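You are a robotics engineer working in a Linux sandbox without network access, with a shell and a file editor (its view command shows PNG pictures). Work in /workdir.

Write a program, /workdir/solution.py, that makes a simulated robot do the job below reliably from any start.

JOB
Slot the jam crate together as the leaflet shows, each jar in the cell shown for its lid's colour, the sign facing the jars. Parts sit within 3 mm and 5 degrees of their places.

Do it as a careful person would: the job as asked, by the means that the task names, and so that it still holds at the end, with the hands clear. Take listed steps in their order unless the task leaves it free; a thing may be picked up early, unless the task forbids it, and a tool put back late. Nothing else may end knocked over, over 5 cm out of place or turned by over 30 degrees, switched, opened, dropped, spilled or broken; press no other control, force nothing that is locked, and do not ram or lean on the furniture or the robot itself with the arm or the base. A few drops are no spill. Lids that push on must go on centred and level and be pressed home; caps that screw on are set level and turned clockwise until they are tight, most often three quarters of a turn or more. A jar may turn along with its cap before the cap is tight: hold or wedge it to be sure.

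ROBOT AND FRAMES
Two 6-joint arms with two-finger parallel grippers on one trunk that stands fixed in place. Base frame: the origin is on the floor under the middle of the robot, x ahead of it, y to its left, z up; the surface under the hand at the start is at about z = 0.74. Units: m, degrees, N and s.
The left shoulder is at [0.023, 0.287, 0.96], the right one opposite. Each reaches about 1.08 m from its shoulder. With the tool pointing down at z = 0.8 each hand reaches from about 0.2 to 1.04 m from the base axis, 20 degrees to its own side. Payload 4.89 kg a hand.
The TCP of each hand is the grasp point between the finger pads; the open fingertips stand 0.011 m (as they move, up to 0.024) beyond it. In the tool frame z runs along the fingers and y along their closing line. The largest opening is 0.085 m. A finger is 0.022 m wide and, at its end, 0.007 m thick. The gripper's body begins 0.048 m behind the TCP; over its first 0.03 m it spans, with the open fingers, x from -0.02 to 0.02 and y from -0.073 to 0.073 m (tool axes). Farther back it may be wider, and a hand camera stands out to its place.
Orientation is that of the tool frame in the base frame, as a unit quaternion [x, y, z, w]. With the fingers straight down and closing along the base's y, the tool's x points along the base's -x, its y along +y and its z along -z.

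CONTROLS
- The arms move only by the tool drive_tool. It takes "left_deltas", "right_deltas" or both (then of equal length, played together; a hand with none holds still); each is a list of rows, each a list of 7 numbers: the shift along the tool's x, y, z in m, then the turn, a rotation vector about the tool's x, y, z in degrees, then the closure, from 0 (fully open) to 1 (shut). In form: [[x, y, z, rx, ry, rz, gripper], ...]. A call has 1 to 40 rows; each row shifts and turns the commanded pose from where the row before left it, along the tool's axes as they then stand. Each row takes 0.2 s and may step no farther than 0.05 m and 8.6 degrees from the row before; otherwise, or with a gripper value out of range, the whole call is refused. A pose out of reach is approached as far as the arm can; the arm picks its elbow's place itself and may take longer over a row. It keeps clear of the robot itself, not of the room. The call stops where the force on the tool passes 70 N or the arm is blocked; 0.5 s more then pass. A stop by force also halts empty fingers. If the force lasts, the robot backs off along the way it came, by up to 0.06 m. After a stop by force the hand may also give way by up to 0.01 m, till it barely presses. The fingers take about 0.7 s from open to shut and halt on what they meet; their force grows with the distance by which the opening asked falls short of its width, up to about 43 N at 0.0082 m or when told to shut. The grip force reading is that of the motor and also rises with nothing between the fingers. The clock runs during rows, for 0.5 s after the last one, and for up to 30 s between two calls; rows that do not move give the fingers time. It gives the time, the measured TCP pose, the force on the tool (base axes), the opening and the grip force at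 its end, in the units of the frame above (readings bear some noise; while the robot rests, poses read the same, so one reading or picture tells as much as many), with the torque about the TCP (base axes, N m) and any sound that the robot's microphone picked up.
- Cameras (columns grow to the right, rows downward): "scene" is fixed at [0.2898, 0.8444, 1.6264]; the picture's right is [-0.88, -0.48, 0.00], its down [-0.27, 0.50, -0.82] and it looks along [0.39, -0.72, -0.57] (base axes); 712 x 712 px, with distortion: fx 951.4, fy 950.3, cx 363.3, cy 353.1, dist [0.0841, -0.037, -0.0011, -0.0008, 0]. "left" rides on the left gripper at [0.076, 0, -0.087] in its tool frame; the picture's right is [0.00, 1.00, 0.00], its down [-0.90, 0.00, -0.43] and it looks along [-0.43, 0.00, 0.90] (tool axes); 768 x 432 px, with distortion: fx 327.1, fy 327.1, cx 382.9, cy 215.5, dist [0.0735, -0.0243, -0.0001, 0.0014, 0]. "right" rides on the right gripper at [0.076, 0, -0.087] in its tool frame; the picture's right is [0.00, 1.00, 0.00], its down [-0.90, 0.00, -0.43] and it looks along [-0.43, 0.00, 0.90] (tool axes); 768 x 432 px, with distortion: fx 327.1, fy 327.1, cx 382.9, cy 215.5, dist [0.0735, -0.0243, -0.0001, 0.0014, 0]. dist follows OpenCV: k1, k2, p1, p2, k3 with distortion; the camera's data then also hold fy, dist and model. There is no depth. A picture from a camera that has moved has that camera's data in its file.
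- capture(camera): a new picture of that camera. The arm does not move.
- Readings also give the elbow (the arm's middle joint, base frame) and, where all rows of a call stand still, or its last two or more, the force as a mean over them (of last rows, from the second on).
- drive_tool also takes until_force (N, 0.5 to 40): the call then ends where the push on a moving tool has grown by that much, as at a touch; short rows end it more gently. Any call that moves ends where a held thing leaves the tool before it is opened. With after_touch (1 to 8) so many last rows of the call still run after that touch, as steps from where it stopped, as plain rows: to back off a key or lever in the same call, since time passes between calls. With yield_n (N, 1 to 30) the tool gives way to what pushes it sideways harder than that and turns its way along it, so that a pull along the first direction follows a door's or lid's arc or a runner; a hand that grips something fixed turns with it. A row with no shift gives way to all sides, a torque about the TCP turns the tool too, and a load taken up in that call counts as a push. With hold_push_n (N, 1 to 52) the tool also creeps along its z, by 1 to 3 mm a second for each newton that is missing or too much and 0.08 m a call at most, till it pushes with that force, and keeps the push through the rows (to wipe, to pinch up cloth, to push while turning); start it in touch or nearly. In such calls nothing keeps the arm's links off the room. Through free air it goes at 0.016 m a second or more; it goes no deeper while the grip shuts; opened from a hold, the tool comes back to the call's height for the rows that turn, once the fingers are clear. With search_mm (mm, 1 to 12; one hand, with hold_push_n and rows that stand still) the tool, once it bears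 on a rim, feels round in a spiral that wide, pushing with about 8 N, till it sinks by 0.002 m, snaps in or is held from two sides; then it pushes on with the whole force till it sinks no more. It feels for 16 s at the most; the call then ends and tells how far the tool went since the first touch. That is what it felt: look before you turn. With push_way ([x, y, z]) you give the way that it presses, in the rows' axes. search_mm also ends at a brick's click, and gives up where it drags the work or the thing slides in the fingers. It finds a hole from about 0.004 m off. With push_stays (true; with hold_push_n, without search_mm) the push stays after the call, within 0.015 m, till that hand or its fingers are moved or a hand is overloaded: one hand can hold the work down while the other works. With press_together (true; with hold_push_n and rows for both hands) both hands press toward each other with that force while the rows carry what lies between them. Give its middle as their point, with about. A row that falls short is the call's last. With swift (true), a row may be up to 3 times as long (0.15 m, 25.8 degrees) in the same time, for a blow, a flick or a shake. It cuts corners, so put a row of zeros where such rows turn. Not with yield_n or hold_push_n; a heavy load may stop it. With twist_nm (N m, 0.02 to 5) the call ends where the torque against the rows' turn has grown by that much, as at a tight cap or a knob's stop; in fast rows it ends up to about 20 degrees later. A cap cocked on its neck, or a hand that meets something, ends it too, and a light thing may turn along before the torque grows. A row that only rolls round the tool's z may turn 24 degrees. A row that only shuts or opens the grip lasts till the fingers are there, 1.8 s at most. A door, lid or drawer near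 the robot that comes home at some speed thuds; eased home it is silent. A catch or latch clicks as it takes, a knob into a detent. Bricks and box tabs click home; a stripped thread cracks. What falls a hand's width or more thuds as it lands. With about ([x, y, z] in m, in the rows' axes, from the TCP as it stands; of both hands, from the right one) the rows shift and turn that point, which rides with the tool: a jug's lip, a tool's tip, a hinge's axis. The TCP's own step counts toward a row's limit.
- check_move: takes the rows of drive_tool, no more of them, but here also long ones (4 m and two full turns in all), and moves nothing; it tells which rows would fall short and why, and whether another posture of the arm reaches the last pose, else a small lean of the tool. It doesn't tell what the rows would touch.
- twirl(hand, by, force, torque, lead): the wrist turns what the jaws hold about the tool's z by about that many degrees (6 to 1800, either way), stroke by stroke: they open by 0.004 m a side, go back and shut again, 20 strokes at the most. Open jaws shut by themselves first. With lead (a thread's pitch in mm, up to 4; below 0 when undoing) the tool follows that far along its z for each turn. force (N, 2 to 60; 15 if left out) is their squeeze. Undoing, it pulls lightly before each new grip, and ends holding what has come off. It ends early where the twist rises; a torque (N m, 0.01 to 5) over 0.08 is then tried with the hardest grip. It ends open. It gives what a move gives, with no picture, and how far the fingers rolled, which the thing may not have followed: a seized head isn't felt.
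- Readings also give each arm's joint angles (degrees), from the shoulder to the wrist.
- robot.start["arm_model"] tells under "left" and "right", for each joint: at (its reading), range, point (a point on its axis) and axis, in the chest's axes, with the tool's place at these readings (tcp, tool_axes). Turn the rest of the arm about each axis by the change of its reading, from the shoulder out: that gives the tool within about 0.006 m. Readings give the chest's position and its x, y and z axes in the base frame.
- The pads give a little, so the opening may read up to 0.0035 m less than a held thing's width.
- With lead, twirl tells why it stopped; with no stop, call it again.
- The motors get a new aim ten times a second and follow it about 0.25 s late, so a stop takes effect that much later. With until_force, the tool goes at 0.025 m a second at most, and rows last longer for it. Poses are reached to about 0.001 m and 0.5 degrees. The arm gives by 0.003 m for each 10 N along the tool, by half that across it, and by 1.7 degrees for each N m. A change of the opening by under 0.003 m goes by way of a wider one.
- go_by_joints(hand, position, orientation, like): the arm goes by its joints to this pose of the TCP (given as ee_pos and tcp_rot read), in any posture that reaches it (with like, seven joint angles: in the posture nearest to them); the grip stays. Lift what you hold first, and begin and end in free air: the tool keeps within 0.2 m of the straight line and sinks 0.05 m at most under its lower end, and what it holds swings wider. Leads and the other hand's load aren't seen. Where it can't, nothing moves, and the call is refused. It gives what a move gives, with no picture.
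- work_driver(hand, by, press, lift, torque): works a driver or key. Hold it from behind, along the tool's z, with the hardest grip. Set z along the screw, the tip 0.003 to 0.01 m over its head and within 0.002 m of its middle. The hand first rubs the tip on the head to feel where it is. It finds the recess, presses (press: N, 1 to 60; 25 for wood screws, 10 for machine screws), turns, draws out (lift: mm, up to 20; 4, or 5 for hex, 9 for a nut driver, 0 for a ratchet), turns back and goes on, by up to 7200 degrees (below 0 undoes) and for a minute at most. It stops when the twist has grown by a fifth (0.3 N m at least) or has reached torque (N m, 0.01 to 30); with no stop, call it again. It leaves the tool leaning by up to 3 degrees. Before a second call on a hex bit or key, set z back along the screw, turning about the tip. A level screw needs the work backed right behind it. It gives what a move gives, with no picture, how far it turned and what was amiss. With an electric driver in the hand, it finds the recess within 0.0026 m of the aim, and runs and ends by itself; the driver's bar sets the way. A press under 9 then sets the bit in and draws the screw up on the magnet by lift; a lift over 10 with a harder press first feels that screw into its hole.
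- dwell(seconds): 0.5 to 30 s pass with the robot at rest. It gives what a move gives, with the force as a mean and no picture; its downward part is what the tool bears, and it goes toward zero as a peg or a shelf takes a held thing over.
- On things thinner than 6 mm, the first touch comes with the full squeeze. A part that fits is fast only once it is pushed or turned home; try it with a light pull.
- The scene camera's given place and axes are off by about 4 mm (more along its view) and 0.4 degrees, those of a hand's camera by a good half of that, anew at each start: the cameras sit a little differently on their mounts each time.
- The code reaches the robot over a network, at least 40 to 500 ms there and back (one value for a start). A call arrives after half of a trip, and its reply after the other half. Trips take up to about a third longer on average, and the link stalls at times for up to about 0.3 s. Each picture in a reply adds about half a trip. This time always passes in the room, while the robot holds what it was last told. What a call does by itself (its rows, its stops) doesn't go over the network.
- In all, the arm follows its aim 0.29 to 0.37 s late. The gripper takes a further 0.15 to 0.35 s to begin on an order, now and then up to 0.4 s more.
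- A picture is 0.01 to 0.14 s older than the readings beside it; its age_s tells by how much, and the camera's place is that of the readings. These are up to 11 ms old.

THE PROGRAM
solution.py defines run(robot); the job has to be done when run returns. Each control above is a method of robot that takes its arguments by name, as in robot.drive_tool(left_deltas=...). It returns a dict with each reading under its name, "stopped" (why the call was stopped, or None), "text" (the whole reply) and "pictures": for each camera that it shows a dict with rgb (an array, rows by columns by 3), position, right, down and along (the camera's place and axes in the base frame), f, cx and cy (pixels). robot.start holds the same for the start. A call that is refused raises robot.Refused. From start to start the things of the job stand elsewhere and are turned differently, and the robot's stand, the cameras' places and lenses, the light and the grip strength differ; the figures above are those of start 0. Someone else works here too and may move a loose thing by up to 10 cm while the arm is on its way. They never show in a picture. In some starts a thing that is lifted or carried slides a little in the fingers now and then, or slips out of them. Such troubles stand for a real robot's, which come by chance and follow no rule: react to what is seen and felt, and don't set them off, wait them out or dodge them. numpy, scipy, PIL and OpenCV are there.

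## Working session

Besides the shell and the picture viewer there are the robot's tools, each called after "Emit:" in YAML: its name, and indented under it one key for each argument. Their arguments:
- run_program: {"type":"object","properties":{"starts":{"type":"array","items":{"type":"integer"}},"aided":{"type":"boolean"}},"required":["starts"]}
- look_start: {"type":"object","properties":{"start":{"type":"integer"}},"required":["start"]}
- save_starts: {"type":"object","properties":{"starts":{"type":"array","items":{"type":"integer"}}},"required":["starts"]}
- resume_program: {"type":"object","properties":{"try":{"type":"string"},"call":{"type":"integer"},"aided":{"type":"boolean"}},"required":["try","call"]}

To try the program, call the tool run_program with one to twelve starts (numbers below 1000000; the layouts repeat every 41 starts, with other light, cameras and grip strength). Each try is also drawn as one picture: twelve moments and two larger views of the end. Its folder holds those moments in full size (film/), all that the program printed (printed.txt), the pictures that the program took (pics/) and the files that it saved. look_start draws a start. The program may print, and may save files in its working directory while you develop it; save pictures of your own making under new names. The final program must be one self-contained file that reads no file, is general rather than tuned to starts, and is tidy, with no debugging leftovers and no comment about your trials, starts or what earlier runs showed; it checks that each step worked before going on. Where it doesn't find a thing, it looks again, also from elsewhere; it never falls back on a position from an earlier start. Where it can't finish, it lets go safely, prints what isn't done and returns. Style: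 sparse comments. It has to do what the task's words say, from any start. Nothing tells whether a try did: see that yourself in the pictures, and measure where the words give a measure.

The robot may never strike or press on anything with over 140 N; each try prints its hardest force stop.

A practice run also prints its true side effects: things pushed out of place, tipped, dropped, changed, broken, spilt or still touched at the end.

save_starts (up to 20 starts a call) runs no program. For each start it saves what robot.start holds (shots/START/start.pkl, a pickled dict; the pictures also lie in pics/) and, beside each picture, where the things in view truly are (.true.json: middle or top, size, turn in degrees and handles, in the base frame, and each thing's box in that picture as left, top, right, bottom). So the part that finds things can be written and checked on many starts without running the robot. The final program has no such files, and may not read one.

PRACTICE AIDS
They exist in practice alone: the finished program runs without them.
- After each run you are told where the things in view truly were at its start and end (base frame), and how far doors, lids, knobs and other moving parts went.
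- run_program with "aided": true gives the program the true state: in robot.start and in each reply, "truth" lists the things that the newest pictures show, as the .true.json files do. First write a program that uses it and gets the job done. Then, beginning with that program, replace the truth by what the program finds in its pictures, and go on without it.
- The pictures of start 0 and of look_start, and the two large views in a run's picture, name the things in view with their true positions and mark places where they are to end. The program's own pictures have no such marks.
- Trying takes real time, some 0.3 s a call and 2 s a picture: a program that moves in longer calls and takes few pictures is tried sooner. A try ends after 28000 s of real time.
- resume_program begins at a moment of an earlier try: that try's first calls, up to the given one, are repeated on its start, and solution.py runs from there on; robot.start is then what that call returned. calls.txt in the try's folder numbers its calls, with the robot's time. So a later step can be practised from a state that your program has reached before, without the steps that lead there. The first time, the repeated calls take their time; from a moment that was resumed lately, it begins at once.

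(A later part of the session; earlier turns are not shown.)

```bash
cd /workdir; cat src/a_core.py src/b_vision.py
```

```text
"""Slots the jam crate together, fills it as the leaflet shows and sets up its sign.

Lengths are in mm, angles in degrees; a pose is a 4 x 4 matrix in the base frame.
"""
import contextlib
import itertools

import cv2
import numpy as np
from scipy import ndimage
from scipy.optimize import least_squares, linear_sum_assignment
from scipy.spatial.transform import Rotation

TABLE = 740.0
UP = np.array([0.0, 0.0, 1.0])
EYE4 = np.eye(4)


class Failure(Exception):
    """The job cannot be finished."""


class Setback(Exception):
    """A step did not work; the part is looked for and tried again."""


# ---------------------------------------------------------------- poses and arms

def pose(place=(0, 0, 0), axes=np.eye(3)):
    place, axes = np.asarray(place, float), np.asarray(axes, float)
    out = np.zeros(np.broadcast_shapes(place.shape[:-1], axes.shape[:-2]) + (4, 4))
    out[..., :3, :3], out[..., :3, 3], out[..., 3, 3] = axes, place, 1
    return out


def shift(x=0, y=0, z=0):
    return pose(np.stack(np.broadcast_arrays(x, y, z), -1))


def turn(x=0, y=0, z=0):
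    vector = np.stack(np.broadcast_arrays(x, y, z), -1).astype(float)
    axes = Rotation.from_rotvec(vector.reshape(-1, 3), degrees=True).as_matrix()
    return pose(axes=axes.reshape(vector.shape + (3,)))


def nudge(six):
    return shift(*six[:3]) @ turn(*six[3:])


def inverse(T):
    return np.linalg.inv(T)


def apply(T, points):
    return points @ np.swapaxes(T[..., :3, :3], -1, -2) + T[..., None, :3, 3]


def unit(v):
    return v / (np.linalg.norm(v, axis=-1, keepdims=True) + 1e-12)


def rotvec(T):
    return Rotation.from_matrix(T[..., :3, :3]).as_rotvec(degrees=True)


def tilt(T):
    return np.degrees(np.arccos(np.clip(T[..., 2, 2], -1, 1)))


def heading(T):
    return np.degrees(np.arctan2(T[..., 1, 0], T[..., 0, 0]))


def grid(*ranges):
    return [a.ravel() for a in np.meshgrid(*ranges, indexing="ij")]


def looking_down(x, y, z, yaw=180, lean=0):
    """Tool pose with the fingers down and the camera on the side given by yaw."""
    return shift(x, y, z) @ turn(z=yaw) @ turn(x=180) @ turn(y=lean)


def arm_state(side, T):
    """Spare reach, wrist bend, wrist roll and forearm end of an arm, elbow up, at tool poses T."""
    mirror, shoulder = np.array([1, 1 if side == "left" else -1, 1]), np.array([60, 420, 960])
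    x, z, place = (T[..., :3, k] * mirror for k in (0, 2, 3))
    wrist = place - 242 * z - shoulder
    radius = np.maximum(np.hypot(wrist[..., 0], wrist[..., 1]), 135)
    swing = np.arctan2(wrist[..., 1], wrist[..., 0]) + np.arcsin(134 / radius)
    across = np.stack([-np.sin(swing), np.cos(swing), 0 * swing], -1)
    link = unit(np.cross(z, across))
    forearm = wrist - 100 * link
    span = np.sqrt(abs((forearm ** 2).sum(-1) - 134 ** 2))
    bend = np.degrees(np.arccos(np.clip(-(z * across).sum(-1), -1, 1)))
    roll = np.degrees(np.arctan2((np.cross(link, x) * z).sum(-1), -(x * link).sum(-1)))
    return np.minimum(817 - span, span - 250), bend, roll, (forearm + shoulder) * mirror


def reachable(side, T, spare=8):
    reach, bend, roll, _ = arm_state(side, T)
    return (reach > spare) & (abs(bend - 90) < 70) & (abs(roll) < 168)


def fingertip(opening):
    return 11 + np.sqrt(57.1 ** 2 - (opening / 2 - 4.9) ** 2) - 43


def gripper(opening):
    """The hand as balls (x, y, z, radius) in the tool frame, the pads first."""
    y, tip = opening / 2, fingertip(opening)
    finger = [(x, y + 3.5, tip - back, 3.5) for back in (3.5, 10, 17, 25, 33) for x in (-7.5, 0, 7.5)]
    finger += [(x, y + out, tip - back, r) for x in (-4, 4) for out, back, r in ((8, 22, 6), (11, 33, 8))]
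    for s in np.linspace(0, 1, 4):
        finger += [(x, (y + 21) * (1 - s) + 55 * s, (tip - 48) * (1 - s) - 76 * s, 11) for x in (-7, 7)]
        finger += [(x, (y + 8) * (1 - s) + 13 * s, (tip - 45) * (1 - s) - 77 * s, 6.5) for x in (-13, 13)]
    pair = [(x, side * y, z, r) for x, y, z, r in finger for side in (-1, 1)]
    body = [(0, 0, -102, 42), (0, 0, -140, 44), (0, 0, -185, 48), (0, 0, -242, 62),
            (80, -12, -104, 24), (80, 12, -104, 24), (52, 0, -125, 25)]
    return np.array(pair + body)


# ---------------------------------------------------------------- solid models

def ring(corners):
    return list(zip(corners, corners[1:] + corners[:1]))


def rectangle(x0, x1, y0, y1, z):
    return ring([(x0, y0, z), (x1, y0, z), (x1, y1, z), (x0, y1, z)])


class Solid:
    """Boxes (x0, x1, y0, y1, z0, z1) to keep clear of, and edge lines to see."""

    def __init__(self, name, boxes, lines, at=None):
        self.name, self.at, self.lost, self.lines = name, at, False, np.array(lines, float).reshape(-1, 2, 3)
        boxes = np.array(boxes, float)
        self.low, self.high = boxes[:, 0::2], boxes[:, 1::2]
        self.skin = np.vstack([self.along_lines(7.0)[0], self.lines[:, 0]])

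    def along_lines(self, spacing):
        starts, runs = self.lines[:, 0], self.lines[:, 1] - self.lines[:, 0]
        counts = np.maximum(2, np.linalg.norm(runs, axis=1) / spacing).astype(int)
        which = np.repeat(np.arange(len(counts)), counts)
        shares = (np.arange(len(which)) - (np.cumsum(counts) - counts)[which] + 0.7) / (counts[which] + 0.4)
        return starts[which] + runs[which] * shares[:, None], unit(runs)[which]

    def edges(self, eye):
        return self.along_lines(np.clip(np.linalg.norm(self.lines.mean(1) - eye, axis=1) / 55, 1.2, 6))

    def distance(self, points):
        local = apply(inverse(self.at), points)[..., None, :]
        out = np.maximum(self.low - local, local - self.high)
        return (np.linalg.norm(np.maximum(out, 0), axis=-1) + np.minimum(out.max(-1), 0)).min(-1)

    def hides(self, eye, points):
        back = inverse(self.at)
        eye = apply(back, eye[None])
        ray = (apply(back, points) - eye)[:, None] + 1e-9
        a, b = (self.low + 0.4 - eye) / ray, (self.high - 0.4 - eye) / ray
        enter, leave = np.minimum(a, b).max(-1), np.maximum(a, b).min(-1)
        return ((enter < leave) & (leave > 0) & (enter < 1)).any(-1)


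class Panel(Solid):
    """x runs along it, y through it; the origin is the middle of its top edge."""

    def __init__(self, name, kind):
        self.kind = kind
        half, body = {"cross": (81, 40), "long": (114, 40), "sign": (75, 127)}[kind]
        self.half, self.body, self.depth = half, body, body + (0 if kind == "long" else 11)
        notch = [(-5.3, 0), (-3.3, 2), (-3.3, 20), (3.3, 20), (3.3, 2), (5.3, 0)]
        tab = [(-14, 0), (-14, 9), (-12, 11), (12, 11), (14, 9), (14, 0)]
        top, bottom = [(-half, 0), (half, 0)], [(-half, -body), (half, -body)]
        boxes = [(-half, half, -3, 3, -body, 0)]
        if kind == "long":
            bottom[1:1] = [(c + x, z - body) for c in (-99, -33, 33, 99) for x, z in notch]
            boxes = [(-half, half, -3, 3, -20, 0)] + [(a, b, -3, 3, -40, 0) for a, b in comb(half, (-99, -33, 33, 99))]
        else:
            bottom[1:1] = [(c + x, -z - body) for c in (-40, 40) for x, z in tab]
            if kind == "cross":
                top[1:1] = [(c + x, -z) for c in (-66, 0, 66) for x, z in notch]
                boxes = [(-half, half, -3, 3, -40, -20)] + [(a, b, -3, 3, -40, 0) for a, b in comb(half, (-66, 0, 66))]
            else:
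                top = [(-75, -15), (-60, 0), (60, 0), (75, -15)]
                boxes = [(-75, 75, -3, 3, -body, -15), (-60, 60, -3, 3, -body, 0)]
            boxes += [(c - 14, c + 14, -3, 3, -self.depth, -body + 1) for c in (-40, 40)]
        outline = top + bottom[::-1]
        sides = [(a, b) for a, b in ring(outline) if np.hypot(a[0] - b[0], a[1] - b[1]) > 4]
        lines = [((a[0], y, a[1]), (b[0], y, b[1])) for a, b in sides for y in (-3, 3)]
        lines += [((x, -3, z), (x, 3, z)) for x, z in outline]
        if kind == "sign":
            lines += ring([(-66, -3, -13), (66, -3, -13), (66, -3, -49), (-66, -3, -49)])
        super().__init__(name, boxes, lines)

    def edges(self, eye):
        points, tangents = super().edges(eye)
        edge_on = abs(unit(eye - points)[:, 1]) < 0.15
        keep = ~edge_on | (abs(tangents[:, 2]) < 0.5)
        return points[keep], tangents[keep]


def comb(half, notches):
    ends = [-half] + [c + side * 3.3 for c in notches for side in (-1, 1)] + [half]
    return list(zip(ends[::2], ends[1::2]))


class Jar:
    """z runs along its axis; the origin is the middle of the lid's top."""

    kind, depth = "jar", 76
    CYLINDERS = ((22, -16, 0), (25, -22, -16), (27, -76, -22))

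    def __init__(self, colour, at=None):
        self.colour, self.name, self.at, self.lost = colour, colour + " jar", at, at is None
        a, k = grid(np.radians(np.arange(0, 360, 20)), range(4))
        radius, z = np.array([(22, 0), (27, -27), (27, -50), (27, -76)])[k].T
        self.skin = np.c_[radius * np.cos(a), radius * np.sin(a), z]

    def edges(self, eye):
        a = np.radians(np.arange(0, 360, 6))
        out, along = np.c_[np.cos(a), np.sin(a), 0 * a], np.c_[-np.sin(a), np.cos(a), 0 * a]
        away, bearing = np.hypot(eye[0], eye[1]), np.arctan2(eye[1], eye[0])
        far = out @ eye < 40
        points = [21.8 * out - [0, 0, 0.4], (26.6 * out - [0, 0, 26.5])[far]]
        points += [(r * out + [0, 0, z])[::2] for r, z in ((22, -11), (26, -74.7))]
        tangents = [along, along[far], along[::2], along[::2]]
        for radius, heights in ((22, np.arange(-2, -11, -4)), (27, np.arange(-29, -72, -5))):
            if away > 1.5 * radius:
                for b in bearing + np.arccos(radius / away) * np.array([-1, 1]):
                    points.append(np.c_[np.tile(radius * np.array([np.cos(b), np.sin(b)]), (len(heights), 1)), heights])
                    tangents.append(np.tile(UP, (len(heights), 1)))
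        return np.vstack(points), np.vstack(tangents)

    def distance(self, points):
        local = apply(inverse(self.at), points)
        radial, z = np.hypot(local[..., 0], local[..., 1]), local[..., 2]
        gaps = [(radial - r, np.maximum(z0 - z, z - z1)) for r, z0, z1 in self.CYLINDERS]
        return np.min([np.hypot(np.maximum(a, 0), np.maximum(b, 0)) + np.minimum(np.maximum(a, b), 0)
                       for a, b in gaps], axis=0)

    def hides(self, eye, points):
        back = inverse(self.at)
        eye = apply(back, eye[None])[0]
        ray = apply(back, points) - eye + 1e-9
        nearest = -(ray[:, :2] @ eye[:2]) / (ray[:, :2] ** 2).sum(1)
        hidden = np.zeros(len(points), bool)
        for radius, z0, z1 in self.CYLINDERS:
            enter, leave = np.clip(np.sort([(z0 + 1.5 - eye[2]) / ray[:, 2], (z1 - 1.5 - eye[2]) / ray[:, 2]], 0), 0, 1)
            closest = eye[:2] + ray[:, :2] * np.clip(nearest, enter, leave)[:, None]
            hidden |= (enter < leave) & (np.linalg.norm(closest, axis=1) < radius - 1.2)
        return hidden


def slab(name, x0, x1, y0, y1, thick, boxes=(), lines=()):
    """A plate whose origin lies in its top face."""
    rims = rectangle(x0, x1, y0, y1, 0) + rectangle(x0, x1, y0, y1, -thick)
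    return Solid(name, [(x0, x1, y0, y1, -thick, 0), *boxes], [*rims, *lines])


def make_base():
    holes = [rectangle(u - 3.3, u + 3.3, v - 14.3, v + 14.3, 0) for u in (-99, -33, 33, 99) for v in (-40, 40)]
    holes += [rectangle(u - 14.3, u + 14.3, 90.7, 97.3, 0) for u in (-40, 40)]
    return slab("base", -118, 118, -85, 108, 12, lines=sum(holes, []))


SLOTS = -126 + 36 * np.arange(8)


def make_rack():
    teeth = [(x - 7, x + 7, a, b, -8, 18) for x in (-47, 47) for a, b in comb(142, SLOTS)]
    return slab("rack", -120, 120, -145, 145, 8, teeth, sum((rectangle(*t[:4], 18) for t in teeth), []))


def together(main, others):
    """One model of main and the things that stand in it, in the frame of main."""
    lines, boxes = [main.lines], [np.stack([main.low, main.high], -1).reshape(-1, 6)]
    for other in others:
        T = inverse(main.at) @ other.at
        lines.append(apply(T, other.lines))
        corners = np.stack([apply(T, other.low), apply(T, other.high)], -1)
        boxes.append(np.sort(corners, -1).reshape(-1, 6))
    return Solid(main.name, np.vstack(boxes), np.vstack(lines), main.at)


def clearance(points, radii, things):
    """Smallest gap between balls (..., n, 3) and the things or the table."""
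    gap = points[..., 2] - TABLE - radii
    radii = np.broadcast_to(radii, gap.shape)
    for thing in things:
        local = apply(inverse(thing.at), points)
        low, high = thing.skin.min(0), thing.skin.max(0)
        near = np.maximum(low - local, local - high).max(-1) - radii < 30
        gap[near] = np.minimum(gap[near], thing.distance(points[near]) - radii[near])
    return np.minimum(gap.min(-1), 30)


# ---------------------------------------------------------------- vision

class View:
    """One picture of a hand camera."""

    def __init__(self, picture, hand):
        self.rgb, self.hand = np.ascontiguousarray(picture["rgb"]), hand
        u, _, v = np.linalg.svd(np.array([picture[k] for k in ("right", "down", "along")], float).T)
        self.given = pose(1000 * np.array(picture["position"]), u @ v)
        self.focal = np.array([picture["f"], picture.get("fy", picture["f"])])
        self.centre = np.array([picture["cx"], picture["cy"]])
        self.lens = picture.get("dist", [0] * 5)
        balls = gripper(hand.opening)[:-7]
        self.fingers = apply(hand.at, balls[:, :3]), balls[:, 3] + 1.5
        self.slopes = slopes(self.rgb)

    @property
    def at(self):
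        return self.given @ self.hand.mount

    def project(self, points):
        local = apply(inverse(self.at), points)
        depth = np.maximum(local[..., 2], 1)
        x, y = np.clip(local[..., 0] / depth, -1.5, 1.5), np.clip(local[..., 1] / depth, -1, 1)
        k1, k2, p1, p2, k3 = self.lens
        r2 = x * x + y * y
        bulge = 1 + r2 * (k1 + r2 * (k2 + r2 * k3))
        bent = (x * bulge + 2 * p1 * x * y + p2 * (r2 + 2 * x * x), y * bulge + p1 * (r2 + 2 * y * y) + 2 * p2 * x * y)
        return np.stack(bent, -1) * self.focal + self.centre

    def rays(self, pixels):
        matrix = np.array([[self.focal[0], 0, self.centre[0]], [0, self.focal[1], self.centre[1]], [0, 0, 1]])
        flat = cv2.undistortPoints(np.reshape(pixels, (-1, 1, 2)).astype(float), matrix, np.array(self.lens, float))
        return unit(np.c_[flat[:, 0], np.ones(len(flat))] @ self.at[:3, :3].T)

    def on_level(self, pixels, z):
        rays, eye = self.rays(pixels), self.at[:3, 3]
        return eye + rays * (z - eye[2]) / np.minimum(rays[:, 2:], -1e-3)

    def sees(self, points, things=()):
        pixels, eye = self.project(points), self.at[:3, 3]
        seen = ((pixels > 3) & (pixels < np.array(self.rgb.shape[1::-1]) - 4)).all(-1)
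        seen[seen] = ~shadowed(eye, points[seen], *self.fingers)
        for thing in things:
            if thing is not self.hand:
                seen[seen] = ~thing.hides(eye, points[seen])
        return seen

    def colours(self, points):
        u, v = np.moveaxis(np.rint(self.project(points)).astype(int).clip(0, np.array(self.rgb.shape[1::-1]) - 1), -1, 0)
        return self.rgb[v, u].astype(float)


def shadowed(eye, points, centres, radii):
    along = unit(points - eye) @ (centres - eye).T
    before = (along > 0) & (along < np.linalg.norm(points - eye, axis=-1)[:, None] + radii / 2)
    return ((((centres - eye) ** 2).sum(1) - along ** 2 < radii ** 2) & before).any(-1)


def sample(image, pixels, how=cv2.INTER_LINEAR):
    return cv2.remap(image, pixels.astype(np.float32), None, how, borderMode=cv2.BORDER_REPLICATE)


def slopes(rgb):
    """Colour gradients along columns and rows, evened out for brightness."""
    smooth = cv2.GaussianBlur(rgb.astype(np.float32), (0, 0), 0.8)
    light = cv2.GaussianBlur(smooth.mean(2), (0, 0), 12)[..., None]
    return [cv2.Sobel(smooth, -1, dx, 1 - dx, ksize=3) * 20 / (light + 30) for dx in (1, 0)]


def edge_strength(gx, gy, nx, ny):
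    """Size of the gradient along (nx, ny), and how much it looks like an edge across it."""
    across, along = ((gx * nx + gy * ny) ** 2).sum(-1), ((gx * ny - gy * nx) ** 2).sum(-1)
    return np.sqrt(across), across / (across + 40) * (across / (across + along + 1e-6)) ** 2


def edge_probes(thing, view, things):
    """Visible edge points of a thing: in its own frame, in the picture, and their normals there."""
    points, tangents = thing.edges(apply(inverse(thing.at), view.at[None, :3, 3])[0])
    seen = view.sees(apply(thing.at, points), [thing, *things])
    points, tangents = points[seen], tangents[seen]
    pixels = view.project(apply(thing.at, points))
    step = view.project(apply(thing.at, points + tangents)) - pixels
    keep = np.linalg.norm(step, axis=1) > 0.25
    return points[keep], pixels[keep], unit(step[keep, ::-1] * [1, -1])


def edge_peaks(view, pixels, normals, reach):
    """Offsets and weights of the best picture edges on each normal."""
    steps = np.arange(-reach - 0.5, reach + 0.6, 0.5)
    where = pixels[:, None] + steps[:, None] * normals[:, None]
    gx, gy = (sample(g, where, cv2.INTER_CUBIC) for g in view.slopes)
    size, weight = edge_strength(gx, gy, normals[:, None, :1], normals[:, None, 1:])
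    before, here, after = size[:, :-2], size[:, 1:-1], size[:, 2:]
    weight = weight[:, 1:-1] * ((here > before) & (here >= after))
    offset = steps[1:-1] + 0.25 * np.clip((after - before) / np.maximum(2 * here - before - after, 1e-6), -1, 1)
    best = np.argsort(-weight, axis=1)[:, :2 + int(reach) // 3]
    return np.take_along_axis(offset, best, 1), np.take_along_axis(weight, best, 1)


def consensus(J, offsets, weights, reach, prior):
    """The step, each part within about -1..1, that lays the most model edges on picture edges."""
    random, rows = np.random.default_rng(0), np.arange(len(J))
    steps = np.arange(-reach, reach + 0.1, 0.5)
    trials = np.vstack([np.zeros(J.shape[1]), random.uniform(-1, 1, (1500, J.shape[1]))])
    spread = 1 / np.maximum(np.sqrt((J ** 2).mean(0)), 2)
    widths = [*np.geomspace(max(reach / 8, 1), 1, 3), 0.7]
    for width in widths:
        pull = weights[:, None] * np.exp(-0.5 * ((steps[:, None] - offsets[:, None]) / width) ** 2)
        gain, aim = pull.max(2), np.take_along_axis(offsets, pull.argmax(2), 1)

        def index(trials):
            return rows, np.clip(np.rint((trials @ J.T + reach) * 2).astype(int), 0, len(steps) - 1)

        def best(trials, count):
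            score = gain[index(trials)].sum(1) - prior * (trials ** 2).sum(1)
            return trials[np.argsort(-score)[:count]]

        trials = best(trials, 60)
        for _ in range(4):
            w = gain[index(trials)] / width ** 2
            normal = (w[:, None] * J.T) @ J + 2 * prior * np.eye(J.shape[1])
            trials = np.linalg.solve(normal, ((w * aim[index(trials)]) @ J)[..., None])[..., 0].clip(-1.2, 1.2)
        trials = best(trials, 40)
        if width == widths[-1]:
            return trials[0]
        trials = np.vstack([trials] + [trials + random.normal(size=trials.shape) * spread * width * k
                                       for k in (1, 1, 1, 1, 2, 2, 2, 2, 3, 3)])


def align(thing, views, span, things=(), pivot=EYE4):
    """Moves thing.at onto its edges by up to span (shifts and turns at pivot); gives the match, 0..1."""
    things = [t for t in things if t is not thing]
    free = np.nonzero(span)[0]

    def moved(step):
        return thing.at @ pivot @ nudge(step) @ inverse(pivot)

    for scale in (1, 0.3, 0.12):
        size = np.array(span, float) * scale
        probes = [(view, *edge_probes(thing, view, things)) for view in views]
        probes = [p for p in probes if len(p[1])]
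        if sum(len(p[1]) for p in probes) < 12:
            return 0.0
        J = np.vstack([np.stack([((view.project(apply(moved(np.eye(6)[k] * 0.1), points)) - pixels)
                                  * normals).sum(1) * 10 * size[k] for k in free], 1)
                       for view, points, pixels, normals in probes])
        reach = int(np.clip(np.percentile(np.linalg.norm(J, axis=1), 90) + 2, 3, 45))
        offsets, weights = map(np.vstack, zip(*(edge_peaks(v, px, n, reach) for v, _, px, n in probes)))
        step = np.zeros(6)
        step[free] = consensus(J, offsets, weights, reach, 1.5 * scale ** 2) * size[free]
        thing.at = moved(step)
    return match(thing, views, things)


def match(thing, views, things=()):
    total = count = 0
    for view in views:
        _, pixels, normals = edge_probes(thing, view, [t for t in things if t is not thing])
        if len(pixels):
            offsets, weights = edge_peaks(view, pixels, normals, 3)
            total += (weights * np.exp(-0.5 * offsets ** 2)).max(1).sum()
            count += len(pixels)
    return total / (count + 8)


def slide(panel, views, reach, things=()):
    """Moves a panel along its length to where its ends and notches show, if that is clearly elsewhere."""
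    steps = np.arange(-reach, reach + 0.1, 0.5)
    scores = np.zeros(len(steps))
    for view in views:
        points, tangents = panel.edges(apply(inverse(panel.at), view.at[None, :3, 3])[0])
        keep = (abs(tangents[:, 0]) < 0.5) & ~panel.hides(view.at[:3, 3], apply(panel.at, points))
        if keep.any():
            places, ahead = (apply(panel.at @ shift(steps), p[keep]) for p in (points, points + tangents))
            pixels = view.project(places)
            nx, ny = np.moveaxis(unit((view.project(ahead) - pixels)[..., None, ::-1] * [1, -1]), -1, 0)
            weight = edge_strength(*(sample(g, pixels) for g in view.slopes), nx, ny)[1]
            seen = view.sees(places.reshape(-1, 3), [t for t in things if t is not panel])
            scores += ((weight - 0.35) * seen.reshape(weight.shape)).sum(1)
    if scores.max() > max(scores[abs(steps) < 1.1].max() + 1.5, 3):
        panel.at = panel.at @ shift(steps[scores.argmax()])


def scan(thing, view, z, area, yaws, count, cell=3.0):
    """Likely poses of a level thing whose origin is at height z, anywhere in area (x0, x1, y0, y1)."""
    thing.at = shift(0, 0, z)
    points, tangents = thing.edges(1e4 * UP)
    level = (abs(tangents[:, 2]) < 0.1) & ~thing.hides(1e4 * UP, apply(thing.at, points))
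    level &= points[:, 2] > -1
    pick = np.nonzero(level)[0][::max(1, level.sum() // 130)]
    points, bearings = points[pick], np.degrees(np.arctan2(tangents[pick, 1], tangents[pick, 0]))
    pad = int(np.hypot(points[:, 0], points[:, 1]).max() / cell) + 2
    xs, ys = (np.arange(a - pad * cell, b + pad * cell, cell) for a, b in (area[:2], area[2:]))
    heights, maps = np.round(points[:, 2]), {}
    for height in set(heights):
        plane = np.stack(np.broadcast_arrays(xs[None], ys[:, None], z + height), -1)
        gx, gy = slopes(sample(cv2.GaussianBlur(view.rgb, (0, 0), 0.8), view.project(plane)))
        seen = view.sees(plane.reshape(-1, 3)).reshape(plane.shape[:2])
        for k, a in enumerate(np.radians(np.arange(0, 180, 15))):
            response = edge_strength(gx / 3, gy / 3, -np.sin(a), np.cos(a))[1].astype(np.float32)
            maps[height, k] = np.where(seen, cv2.dilate(response, np.ones((2, 2))), 0.2).astype(np.float32)
    rows, cols = len(ys) - 2 * pad, len(xs) - 2 * pad
    scores = np.zeros((len(yaws), rows, cols), np.float32)
    for score, yaw in zip(scores, yaws):
        cells = np.rint(apply(turn(z=yaw), points)[:, :2] / cell).astype(int) + pad
        for (i, j), height, k in zip(cells, heights, np.rint((bearings + yaw) / 15).astype(int) % 12):
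            score += maps[height, k][j:j + rows, i:i + cols]
    peaks = np.argwhere(scores == ndimage.maximum_filter(scores, (5, 7, 7)))
    peaks = peaks[np.argsort(-scores[tuple(peaks.T)])[:count]]
    return [shift(xs[i + pad], ys[j + pad], z) @ turn(z=yaws[k]) for k, j, i in peaks]


def best_fit(thing, poses, views, span, things=()):
    """Aligns from each of the poses and keeps the best."""
    results = []
    for thing.at in poses:
        results.append((align(thing, views, span, things), thing.at))
    quality, thing.at = max(results, key=lambda r: r[0])
    return quality


def calibrate(hand, base, views):
    """Finds how the camera sits on its mount from several views of the base."""
    mount, first = np.zeros(6), base.at
    for span in ((8, 8, 13, 0, 0, 2), None, None):
        sightings, start = [], base.at
        for view in views:
            if span:
                base.at = first
                if align(base, [view], span) < 0.4:
                    continue
            points, pixels, normals = edge_probes(base, view, [])
            if len(points):
                offsets, weights = edge_peaks(view, pixels, normals, 2)
                good = (weights[:, 0] > 0.6) & (abs(points[:, 0]) < 110) & (abs(points[:, 1] - 10) < 92)
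                sightings.append((view, points[good], (pixels + offsets[:, :1] * normals)[good], normals[good]))

        def misses(x):
            hand.mount, base.at = nudge(x[:6]), start @ nudge([x[6], x[7], 0, 0, 0, x[8]])
            return np.concatenate([((v.project(apply(base.at, p)) - seen) * n).sum(1) for v, p, seen, n in sightings]
                                  + [x[:3] / 8, x[3:6]])

        fit = least_squares(misses, np.r_[mount, 0, 0, 0], loss="soft_l1" if span else "cauchy", f_scale=0.3)
        mount = fit.x[:6]
        misses(fit.x)
    return sum(match(base, [view]) > 0.5 for view in views) > 3


HUES = {"red": (-25, 15), "orange": (15, 39), "yellow": (39, 80), "green": (80, 170), "blue": (170, 245),
        "purple": (245, 335)}
VIVID = dict.fromkeys(HUES, 0.25) | {"red": 0.35, "orange": 0.58, "yellow": 0.45}  # saturation that sets a lid off


def hsv(colours):
    return cv2.cvtColor(np.float32(colours).reshape(-1, 1, 3) / 255, cv2.COLOR_RGB2HSV).reshape(np.shape(colours))


def tinted(colours, name, saturated):
    """How well colours fit a lid colour, 0..1."""
    hue, saturation, value = np.moveaxis(hsv(colours), -1, 0)
    low, high = HUES[name]
    inside = (high - low) / 2 - abs((hue - (low + high) / 2 + 180) % 360 - 180)
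    return np.clip(0.5 + inside / 14, 0, 1) * np.clip((saturation - saturated) / 0.1 + 0.5, 0, 1) * (value > 0.15)


def lid_tint(jar, views, things=()):
    """The share of each lid colour on the lid of a jar; glare counts for little."""
    a, k = grid(np.radians(np.arange(0, 360, 30)), range(3))
    radius, z = np.array([(8, 0), (17, 0), (22, -5)])[k].T
    points = apply(jar.at, np.c_[radius * np.cos(a), radius * np.sin(a), z])
    colours = np.vstack([np.zeros((1, 3))] + [v.colours(points)[v.sees(points, [jar, *things])] for v in views])
    weights = np.where((colours > 250).sum(1) > 1, 0.2, 1)
    return {name: tinted(colours, name, 0.25) @ weights / weights.sum() for name in HUES}
```

```bash
cd /workdir; cat src/b_wsearch.py src/c_hand.py
```

```text
# ---------------------------------------------------------------- finding a part in any pose

class Clues:
    """The edges in a view, by direction, that none of the known things accounts for."""

    def __init__(self, view, things):
        self.view = view
        known = np.zeros((12, *view.rgb.shape[:2]), np.uint8)
        for thing in things:
            _, pixels, normals = edge_probes(thing, view, things)
            for k in (5, 6, 7):
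                known[((self.direction(normals) + k) % 12, *np.rint(pixels.T[::-1]).astype(int))] = 1
        hidden = np.ones(known.shape[1:], np.uint8)
        hidden[2:-2, 2:-2] = 0
        for centre, radius in zip(*view.fingers):
            size = radius * view.focal[0] / np.linalg.norm(centre - view.at[:3, 3])
            cv2.circle(hidden, tuple(map(int, view.project(centre[None])[0])), int(size) + 3, 1, -1)
        self.maps = np.zeros(known.shape, np.float32)
        for k, a in enumerate(np.radians(np.arange(0, 180, 15))):
            edges = cv2.dilate(edge_strength(*view.slopes, -np.sin(a), np.cos(a))[1], np.ones((3, 3)))
            fresh = (cv2.dilate(known[k], np.ones((7, 7))) | hidden) == 0
            self.maps[k] = fresh * (edges - 0.12 - 0.6 * cv2.GaussianBlur(edges, (0, 0), 12))

    @staticmethod
    def direction(steps):
        return np.rint(np.arctan2(steps[..., 1], steps[..., 0]) * 12 / np.pi).astype(int) % 12

    def support(self, points, tangents):
        pixels = self.view.project(points)
        u, v = np.moveaxis(np.rint(pixels).astype(int).clip(0, np.array(self.maps.shape[:0:-1]) - 1), -1, 0)
        return self.maps[self.direction(self.view.project(points + tangents) - pixels), v, u].mean(-1)

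    def segments(self):
        rgb = self.view.rgb.astype(float)
        layers = rgb.mean(2), (128 + 1.5 * (rgb[..., 1] - rgb[..., 0])).clip(0, 255)
        found = [cv2.createLineSegmentDetector().detect(layer.astype(np.uint8))[0] for layer in layers]
        ends = np.concatenate([np.zeros((0, 1, 4))] + [f for f in found if f is not None]).reshape(-1, 2, 2)
        return ends[np.linalg.norm(ends[:, 0] - ends[:, 1], axis=1) > 22]


def lines_in_space(clues, place, count):
    """Middles and directions of straight edges near place that all the views agree on."""
    height, slope = grid(np.arange(TABLE + 2, TABLE + 150, 2.5), np.arange(-0.6, 0.61, 0.08))
    shares, found, kept = np.linspace(-0.45, 0.45, 8)[:, None], [], []
    for clue in clues:
        eye = clue.view.at[:3, 3]
        for ends in clue.segments():
            level = clue.view.on_level(ends, TABLE + 30)
            length, run = np.linalg.norm(level[1] - level[0]), (level[1] - level[0])[None]
            if (np.linalg.norm(level.mean(0)[:2] - place[:2]) > 230 or length > 260
                    or clue.support(level.mean(0) + shares * run, unit(run)) < 0.15):
                continue
            z = height[:, None] + slope[:, None] * [-length / 2, length / 2]
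            a, b = np.moveaxis(eye + (level - eye) * ((z - eye[2]) / (TABLE + 30 - eye[2]))[..., None], 1, 0)
            middle, run = (a + b)[:, None] / 2, (b - a)[:, None]
            score = sum(c.support(middle + shares * run, unit(run)) for c in clues) - 0.3 * abs(slope)
            k = np.argmax(score - 9 * (z.min(1) < TABLE - 2))
            found.append((score[k] * np.sqrt(min(length, 100)), middle[k, 0], unit(run[k, 0])))
    for _, middle, way in sorted(found, key=lambda f: -f[0]):
        if all(abs(way @ w) < 0.998 or np.linalg.norm(np.cross(middle - m, w)) > 2.5 for m, w in kept):
            kept.append((middle, way))
    return kept[:count]


def panel_guesses(panel, views, things, place):
    """Likely poses of a panel, each with its top or bottom edge on a line in space."""
    clues = [Clues(view, things) for view in views]
    points, tangents = panel.along_lines(13.0)
    outline = (points[:, 1] > 2.9) & (abs(tangents[:, 1]) < 0.1)
    points, tangents = points[outline] * [1, 0, 1], tangents[outline]
    roll, along, edge = grid(np.arange(0, 360, 300 / panel.depth), np.arange(15 - panel.half, panel.half - 14, 4), (0, panel.body))
    laid, guesses = turn(x=roll) @ shift(along, 0, edge), []
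    for middle, way in lines_in_space(clues, place, 24):
        level = unit(np.cross(UP, way))
        T = pose(middle, np.c_[way, level, np.cross(way, level)]) @ laid
        T = T[apply(T, points[::3])[..., 2].min(1) > TABLE - 5]
        if len(T):
            score = sum(c.support(apply(T, points), tangents @ T[:, :3, :3].swapaxes(1, 2)) for c in clues)
            guesses.append((score.max(), T[score.argmax()]))
    return [T for _, T in sorted(guesses, key=lambda g: -g[0])[:8]]


def standing_jars(views, things):
    """The jars that stand in the views, other than those among things."""
    fits, found = [], []
    for view in views:
        lids = np.array(scan(Jar(""), view, TABLE + 80, TABLE_AREA, [0], 1200, 2.5))
        colours = view.colours(apply(lids, np.c_[(*grid((-11, 0, 11), (-11, 0, 11)), np.zeros(9))]))
        for name in HUES:
            for guess in lids[tinted(colours, name, VIVID[name]).mean(1) > 0.7][:4]:
                jar, known = Jar("", guess), things + [jar for quality, jar in fits if quality > 0.5]
                if (all(t.distance(guess[None, :3, 3] - 10 * UP) > 0 for t in known)
                        and align(jar, [view], (6, 6, 6, 18, 18, 0), things) > 0.3):
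                    quality = align(jar, views, (8, 8, 8, 12, 12, 0), things)
                    fits.append((quality * max(lid_tint(jar, views, things).values()), jar))
    for quality, jar in sorted(fits, key=lambda f: -f[0]):
        if quality > 0.3 and clearance(apply(jar.at, jar.skin), 0, found) > -12:
            found.append(jar)
    return found


def jar_guesses(jar, views, place):
    """Likely poses of a jar, standing, leaning or lying, from where its colour shows in all the views."""
    steps = np.arange(-200, 201, 7)
    cells = np.stack(np.meshgrid(place[0] + steps, place[1] + steps, TABLE + np.arange(7, 170, 7), indexing="ij"), -1)
    fits = np.sort([tinted(v.colours(cells), jar.colour, VIVID[jar.colour]) for v in views], axis=0)[1:].prod(0)
    fits = ndimage.gaussian_filter(fits, 2)
    if fits.max() < 0.1:
        return []
    centre = cells[np.unravel_index(fits.argmax(), fits.shape)]
    leans = [(0, 0)] + [(35, yaw) for yaw in range(0, 360, 45)] + [(90, yaw) for yaw in range(0, 360, 24)]
    return [shift(*centre) @ turn(z=yaw) @ turn(y=lean) @ shift(z=up) for lean, yaw in leans for up in (10, 34)]


def locate(part, views, things, place):
    """Finds a part anywhere near place, however it lies; tells whether it did."""
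    if part.kind == "jar":
        guesses = jar_guesses(part, views, place) + [jar.at for jar in standing_jars(views, things)]
        span = (12, 12, 12, 15, 15, 0)
    else:
        guesses, span = panel_guesses(part, views, things, place), (6, 5, 5, 400 / part.depth, 3, 3)
    pivot, before, fits = shift(z=-part.depth / 2), part.at, []

    def fit(guess):
        part.at = guess
        quality = align(part, views, span, things, pivot)
        if part.kind == "jar":
            quality *= min(1, 2 * lid_tint(part, views, things)[part.colour])
        overlap = -clearance(apply(part.at, part.skin), 0, things)
        fits.append((quality - 0.04 * max(overlap - 1.5, 0) ** 2, part.at))

    for guess in guesses + ([] if before is None else [before]):
        fit(guess)
    for _, guess in sorted(fits, key=lambda f: -f[0])[:2]:
        fit(guess)
    quality, part.at = max(fits + [(0, before)], key=lambda f: f[0])
    part.lost = quality < 0.4
    if part.lost:
        part.at = before
    elif part.kind == "sign":
        face_sign(part, views, [part, *things])
    return not part.lost


def face_sign(sign, views, things):
    """Turns the model of the sign round if the dark band shows on its back, or is missing on its front."""
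    x, z = grid(np.arange(-60, 61, 6), np.arange(-18, -45, -6.5))
    evidence = 0
    for side, view in itertools.product((-1, 1), views):
        band, wood = (apply(sign.at, np.c_[x, 0 * x + 3.2 * side, z - drop]) for drop in (0, 40))
        facing = side * unit(view.at[:3, 3] - band.mean(0)) @ sign.at[:3, 1]
        seen = view.sees(band, things) & view.sees(wood, things)
        if facing > 0.25 and seen.sum() > 10:
            ratio = np.median(view.colours(band[seen]).sum(1)) / (np.median(view.colours(wood[seen]).sum(1)) + 1)
            evidence += side * facing * seen.sum() * np.clip(5 * (0.75 - ratio), -1, 1)
    if evidence > 5:
        sign.at = sign.at @ turn(z=180)


# ---------------------------------------------------------------- moving a hand

CAMERA = np.array([76.0, 0.0, -87.0])
GAZES = unit(np.array([[-0.3, 0, 1], [-0.3, 0.55, 1], [-0.3, -0.55, 1]]))


def between(start, goal, shares, axis=-UP, extra_turns=0):
    """Poses on the way; the tool axis given swings the short way while the tool twists about it."""
    a, b = start[:3, :3] @ axis, goal[:3, :3] @ axis
    normal = np.cross(a, b)
    swing = unit(normal) * np.degrees(np.arctan2(np.linalg.norm(normal), a @ b))
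    twist = rotvec(inverse(turn(*swing) @ start) @ goal) @ axis + 360 * extra_turns
    path = turn(*np.outer(swing, shares)) @ start @ turn(*np.outer(axis * twist, shares))
    path[:, :3, 3] = start[:3, 3] + np.outer(shares, goal[:3, 3] - start[:3, 3])
    return path


def paces(start, goal, step, angle=8):
    return max(np.linalg.norm(goal[:3, 3] - start[:3, 3]) / step, np.linalg.norm(rotvec(inverse(start) @ goal)) / angle)


def line(start, goal, step):
    count = max(1, int(np.ceil(paces(start, goal, step) - 1e-6)))
    return list(between(start, goal, np.arange(1, count + 1) / count))


class Hand:
    """An arm with its gripper and camera. aim is the commanded tool pose, at the measured one."""

    def __init__(self, robot, side):
        self.robot, self.side, self.name, self.lost = robot, side, side + " hand", False
        self.mount, self.closure, self.load, self.hold = EYE4, 0.0, None, None
        self.read(robot.start)
        self.aim = self.at
        self.home = looking_down(450, 480 if side == "left" else -480, 1060)

    def read(self, reply):
        axes = Rotation.from_quat(reply[self.side + "_tcp_rot"]).as_matrix()
        self.at = pose(1000 * np.array(reply[self.side + "_ee_pos"]), axes)
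        self.opening = float(np.clip(1000 * reply[self.side + "_grip_width"], 0, 85))
        self.joints = list(reply[self.side + "_joint angles"])
        self.balls = gripper(self.opening)
        self.skin = np.vstack([self.balls[:, :3] + side * self.balls[:, 3:] for side in (-1, 1)])
        if self.load:
            self.load.at = self.at @ self.hold

    def distance(self, points):
        gaps = np.linalg.norm(points[..., None, :] - apply(self.at, self.balls[:, :3]), axis=-1) - self.balls[:, 3]
        return gaps.min(-1)

    def hides(self, eye, points):
        return shadowed(eye, points, apply(self.at, self.balls[:, :3]), self.balls[:, 3] + 1.5)

    def look(self):
        return View(self.robot.capture(camera=self.side)["pictures"][self.side], self)

    def gap(self, T, things, opening=None, skip=0):
        """Clearance of the hand at tool poses T, leaving out its first balls."""
        balls = (self.balls if opening is None else gripper(opening))[skip:]
        points = np.concatenate([apply(T, balls[:, :3]), arm_state(self.side, T)[3][..., None, :]], -2)
        return clearance(points, np.r_[balls[:, 3], 62], things)

    def check_load(self):
        if self.load and self.opening < 0.6 * self.width:
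            part, self.load = self.load, None
            part.lost = True
            raise Setback(f"the {part.name} slipped out")

    def drive(self, poses, **options):
        """Runs one row for each pose; tells whether the run was stopped."""
        for first in range(0, len(poses), 40):
            chunk = [self.aim, *poses[first:first + 40]]
            steps = [inverse(a) @ b for a, b in zip(chunk, chunk[1:])]
            rows = [[*map(float, s[:3, 3] / 1000), *map(float, rotvec(s)), self.closure] for s in steps]
            reply = self.robot.drive_tool(**{self.side + "_deltas": rows}, **options)
            self.read(reply)
            self.aim = chunk[-1]
            stopped = bool(reply["stopped"])
            if stopped or "hold_push_n" in options or paces(self.at, self.aim, 4, 2) > 1:
                self.aim = self.at
            self.check_load()
            if stopped:
                return True
        return False

    def move(self, goal, step=25, **options):
        return self.drive(line(self.aim, goal, step), **options)

    def settle(self, goal):
        """Goes the last bit to goal by the joints, which is more exact than rows."""
        if paces(self.at, goal, 15, 6) > 1:
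            self.move(goal, 10)
        try:
            self.read(self.robot.go_by_joints(
                hand=self.side, position=(goal[:3, 3] / 1000).tolist(),
                orientation=Rotation.from_matrix(goal[:3, :3]).as_quat().tolist(), like=self.joints))
            self.aim = goal
        except self.robot.Refused:
            self.move(goal @ inverse(self.at) @ self.aim)
        self.check_load()

    def open(self, opening):
        self.load, self.closure = None, float(np.clip(1 - opening / 85.3, 0, 1))
        if abs(self.opening - opening) > 1:
            self.drive([self.aim])

    def shut(self):
        self.closure = 1.0
        self.drive([self.aim])

    def room(self, T, things):
        """How much more clearance there is at tool poses T than a passage needs."""
        spare = self.gap(T, things) - 10
        if self.load:
            sag = 7 if self.load.kind == "jar" else 24
            points = apply(T @ self.hold, self.load.skin)
            points = np.concatenate([points, points - sag * UP], -2)
            spare = np.minimum(spare, clearance(points, 0, things) - 7)
        return spare

    def route(self, goal, things, extra_turns, detour):
        """A path to goal, raised where things are in the way; None if the arm cannot follow it."""
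        axis = self.hold[:3, 2] if self.load and tilt(self.load.at) < 30 else -UP
        probe = between(self.aim, goal, np.linspace(0, 1, 25), axis, extra_turns)
        count = int(sum(paces(a, b, 10, 3) for a, b in zip(probe, probe[1:])) + abs(detour) / 8) + 3
        shares = np.linspace(0, 1, count)
        path = between(self.aim, goal, shares, axis, extra_turns)
        roll = arm_state(self.side, path)[2]
        if abs(np.diff(roll)).max() > 90 or abs(roll[1:]).max() > max(171, abs(roll[0]) + 1):
            return None
        sideways = unit(np.cross(goal[:3, 3] - self.aim[:3, 3], UP))
        path[:, :3, 3] += np.outer(np.sin(np.pi * shares) * detour, sideways)
        inward = unit(([60, self.home[1, 3], 0] - path[:, :3, 3]) * [1, 1, 0])
        apart = abs(np.arange(count)[:, None] - np.arange(count))
        todo = np.arange(count)
        for _ in range(70):
            lack = np.zeros((2, count))
            lack[:, todo] = -self.room(path[todo], things), 3 - arm_state(self.side, path[todo])[0]
            lack = np.where(lack > 0, lack + 2, 0)
            todo = np.nonzero(lack.any(0))[0]
            if not len(todo):
                break
            path[:, :3, 3] += lack[0, :, None] * UP + lack[1, :, None] * inward
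        else:
            return None
        path[:, 2, 3] = (path[:, 2, 3] - 14 * np.maximum(apart - 2, 0)).max(1)
        path[:, :3, 3] += np.maximum(3 - arm_state(self.side, path)[0], 0)[:, None] * inward
        return path

    def travel(self, goal, things):
        """Goes to goal through free air; a jar is carried by the lowest way."""
        things = [t for t in things if t is not self and t is not self.load]
        carrying = self.load and self.load.kind == "jar"
        for turns in (0, -1, 1):
            paths = [self.route(goal, things, turns, d) for d in ((0, -45, 45, -100, 100) if carrying else (0,))]
            paths = [p for p in paths if p is not None]
            if paths:
                break
        else:
            raise Setback(f"no way for the {self.name}")
        path = min(paths, key=lambda p: ((p[:, 2, 3] - p[:, 2, 3].min() + 20) ** 2).sum())
        poses = line(self.aim, path[0], 15) + [path[0]] if paces(self.aim, path[0], 3) > 1 else []
        for T in [*path[2:-1:2], path[-1]] if self.load else [*path[3:-1:3], path[-1]]:
            poses += line(poses[-1] if poses else self.aim, T, 45)
        if paces(path[-1], goal, 3) > 1:
            poses += [path[-1]] + line(path[-1], goal, 12)
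        if self.drive(poses + line(poses[-1], goal, 12)) or paces(self.at, goal, 12, 6) > 1:
            raise Setback(f"the {self.name} was held up")

    def viewpoint(self, target, distance, things, way=-UP, yaw=None, sidelong=False):
        """A tool pose from which the camera sees target, looking about along way."""
        things = [t for t in things if t is not self]
        yaws, leans, sides, spots = grid(np.arange(0, 360, 12), np.arange(-40, 57, 8), np.arange(-48, 49, 12),
                                         range(3 if sidelong else 1))
        T = looking_down(0, 0, 0, yaws, leans) @ turn(x=sides)
        gaze = np.einsum("nij,nj->ni", T[:, :3, :3], GAZES[spots])
        T[:, :3, 3] = target - distance * gaze - T[:, :3, :3] @ CAMERA
        reach, _, roll, _ = arm_state(self.side, T)
        cost = np.degrees(np.arccos(np.clip(gaze @ unit(way), -1, 1))) + 0.3 * tilt(T @ turn(x=180))
        cost += 0.3 * np.maximum(40 - reach, 0)
        if yaw is None:
            cost += 0.06 * abs(roll - arm_state(self.side, self.at)[2]) + 0.04 * abs(roll)
        else:
            cost += 0.5 * abs((yaws - yaw + 180) % 360 - 180)
        T = T[np.argsort(cost)]
        T = T[reachable(self.side, T, 12)]
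        for first in range(0, len(T), 100):
            clear = np.nonzero(self.gap(T[first:first + 100], things) > 18)[0]
            if len(clear):
                return T[first + clear[0]]
        raise Setback(f"no viewpoint for the {self.name}")
```

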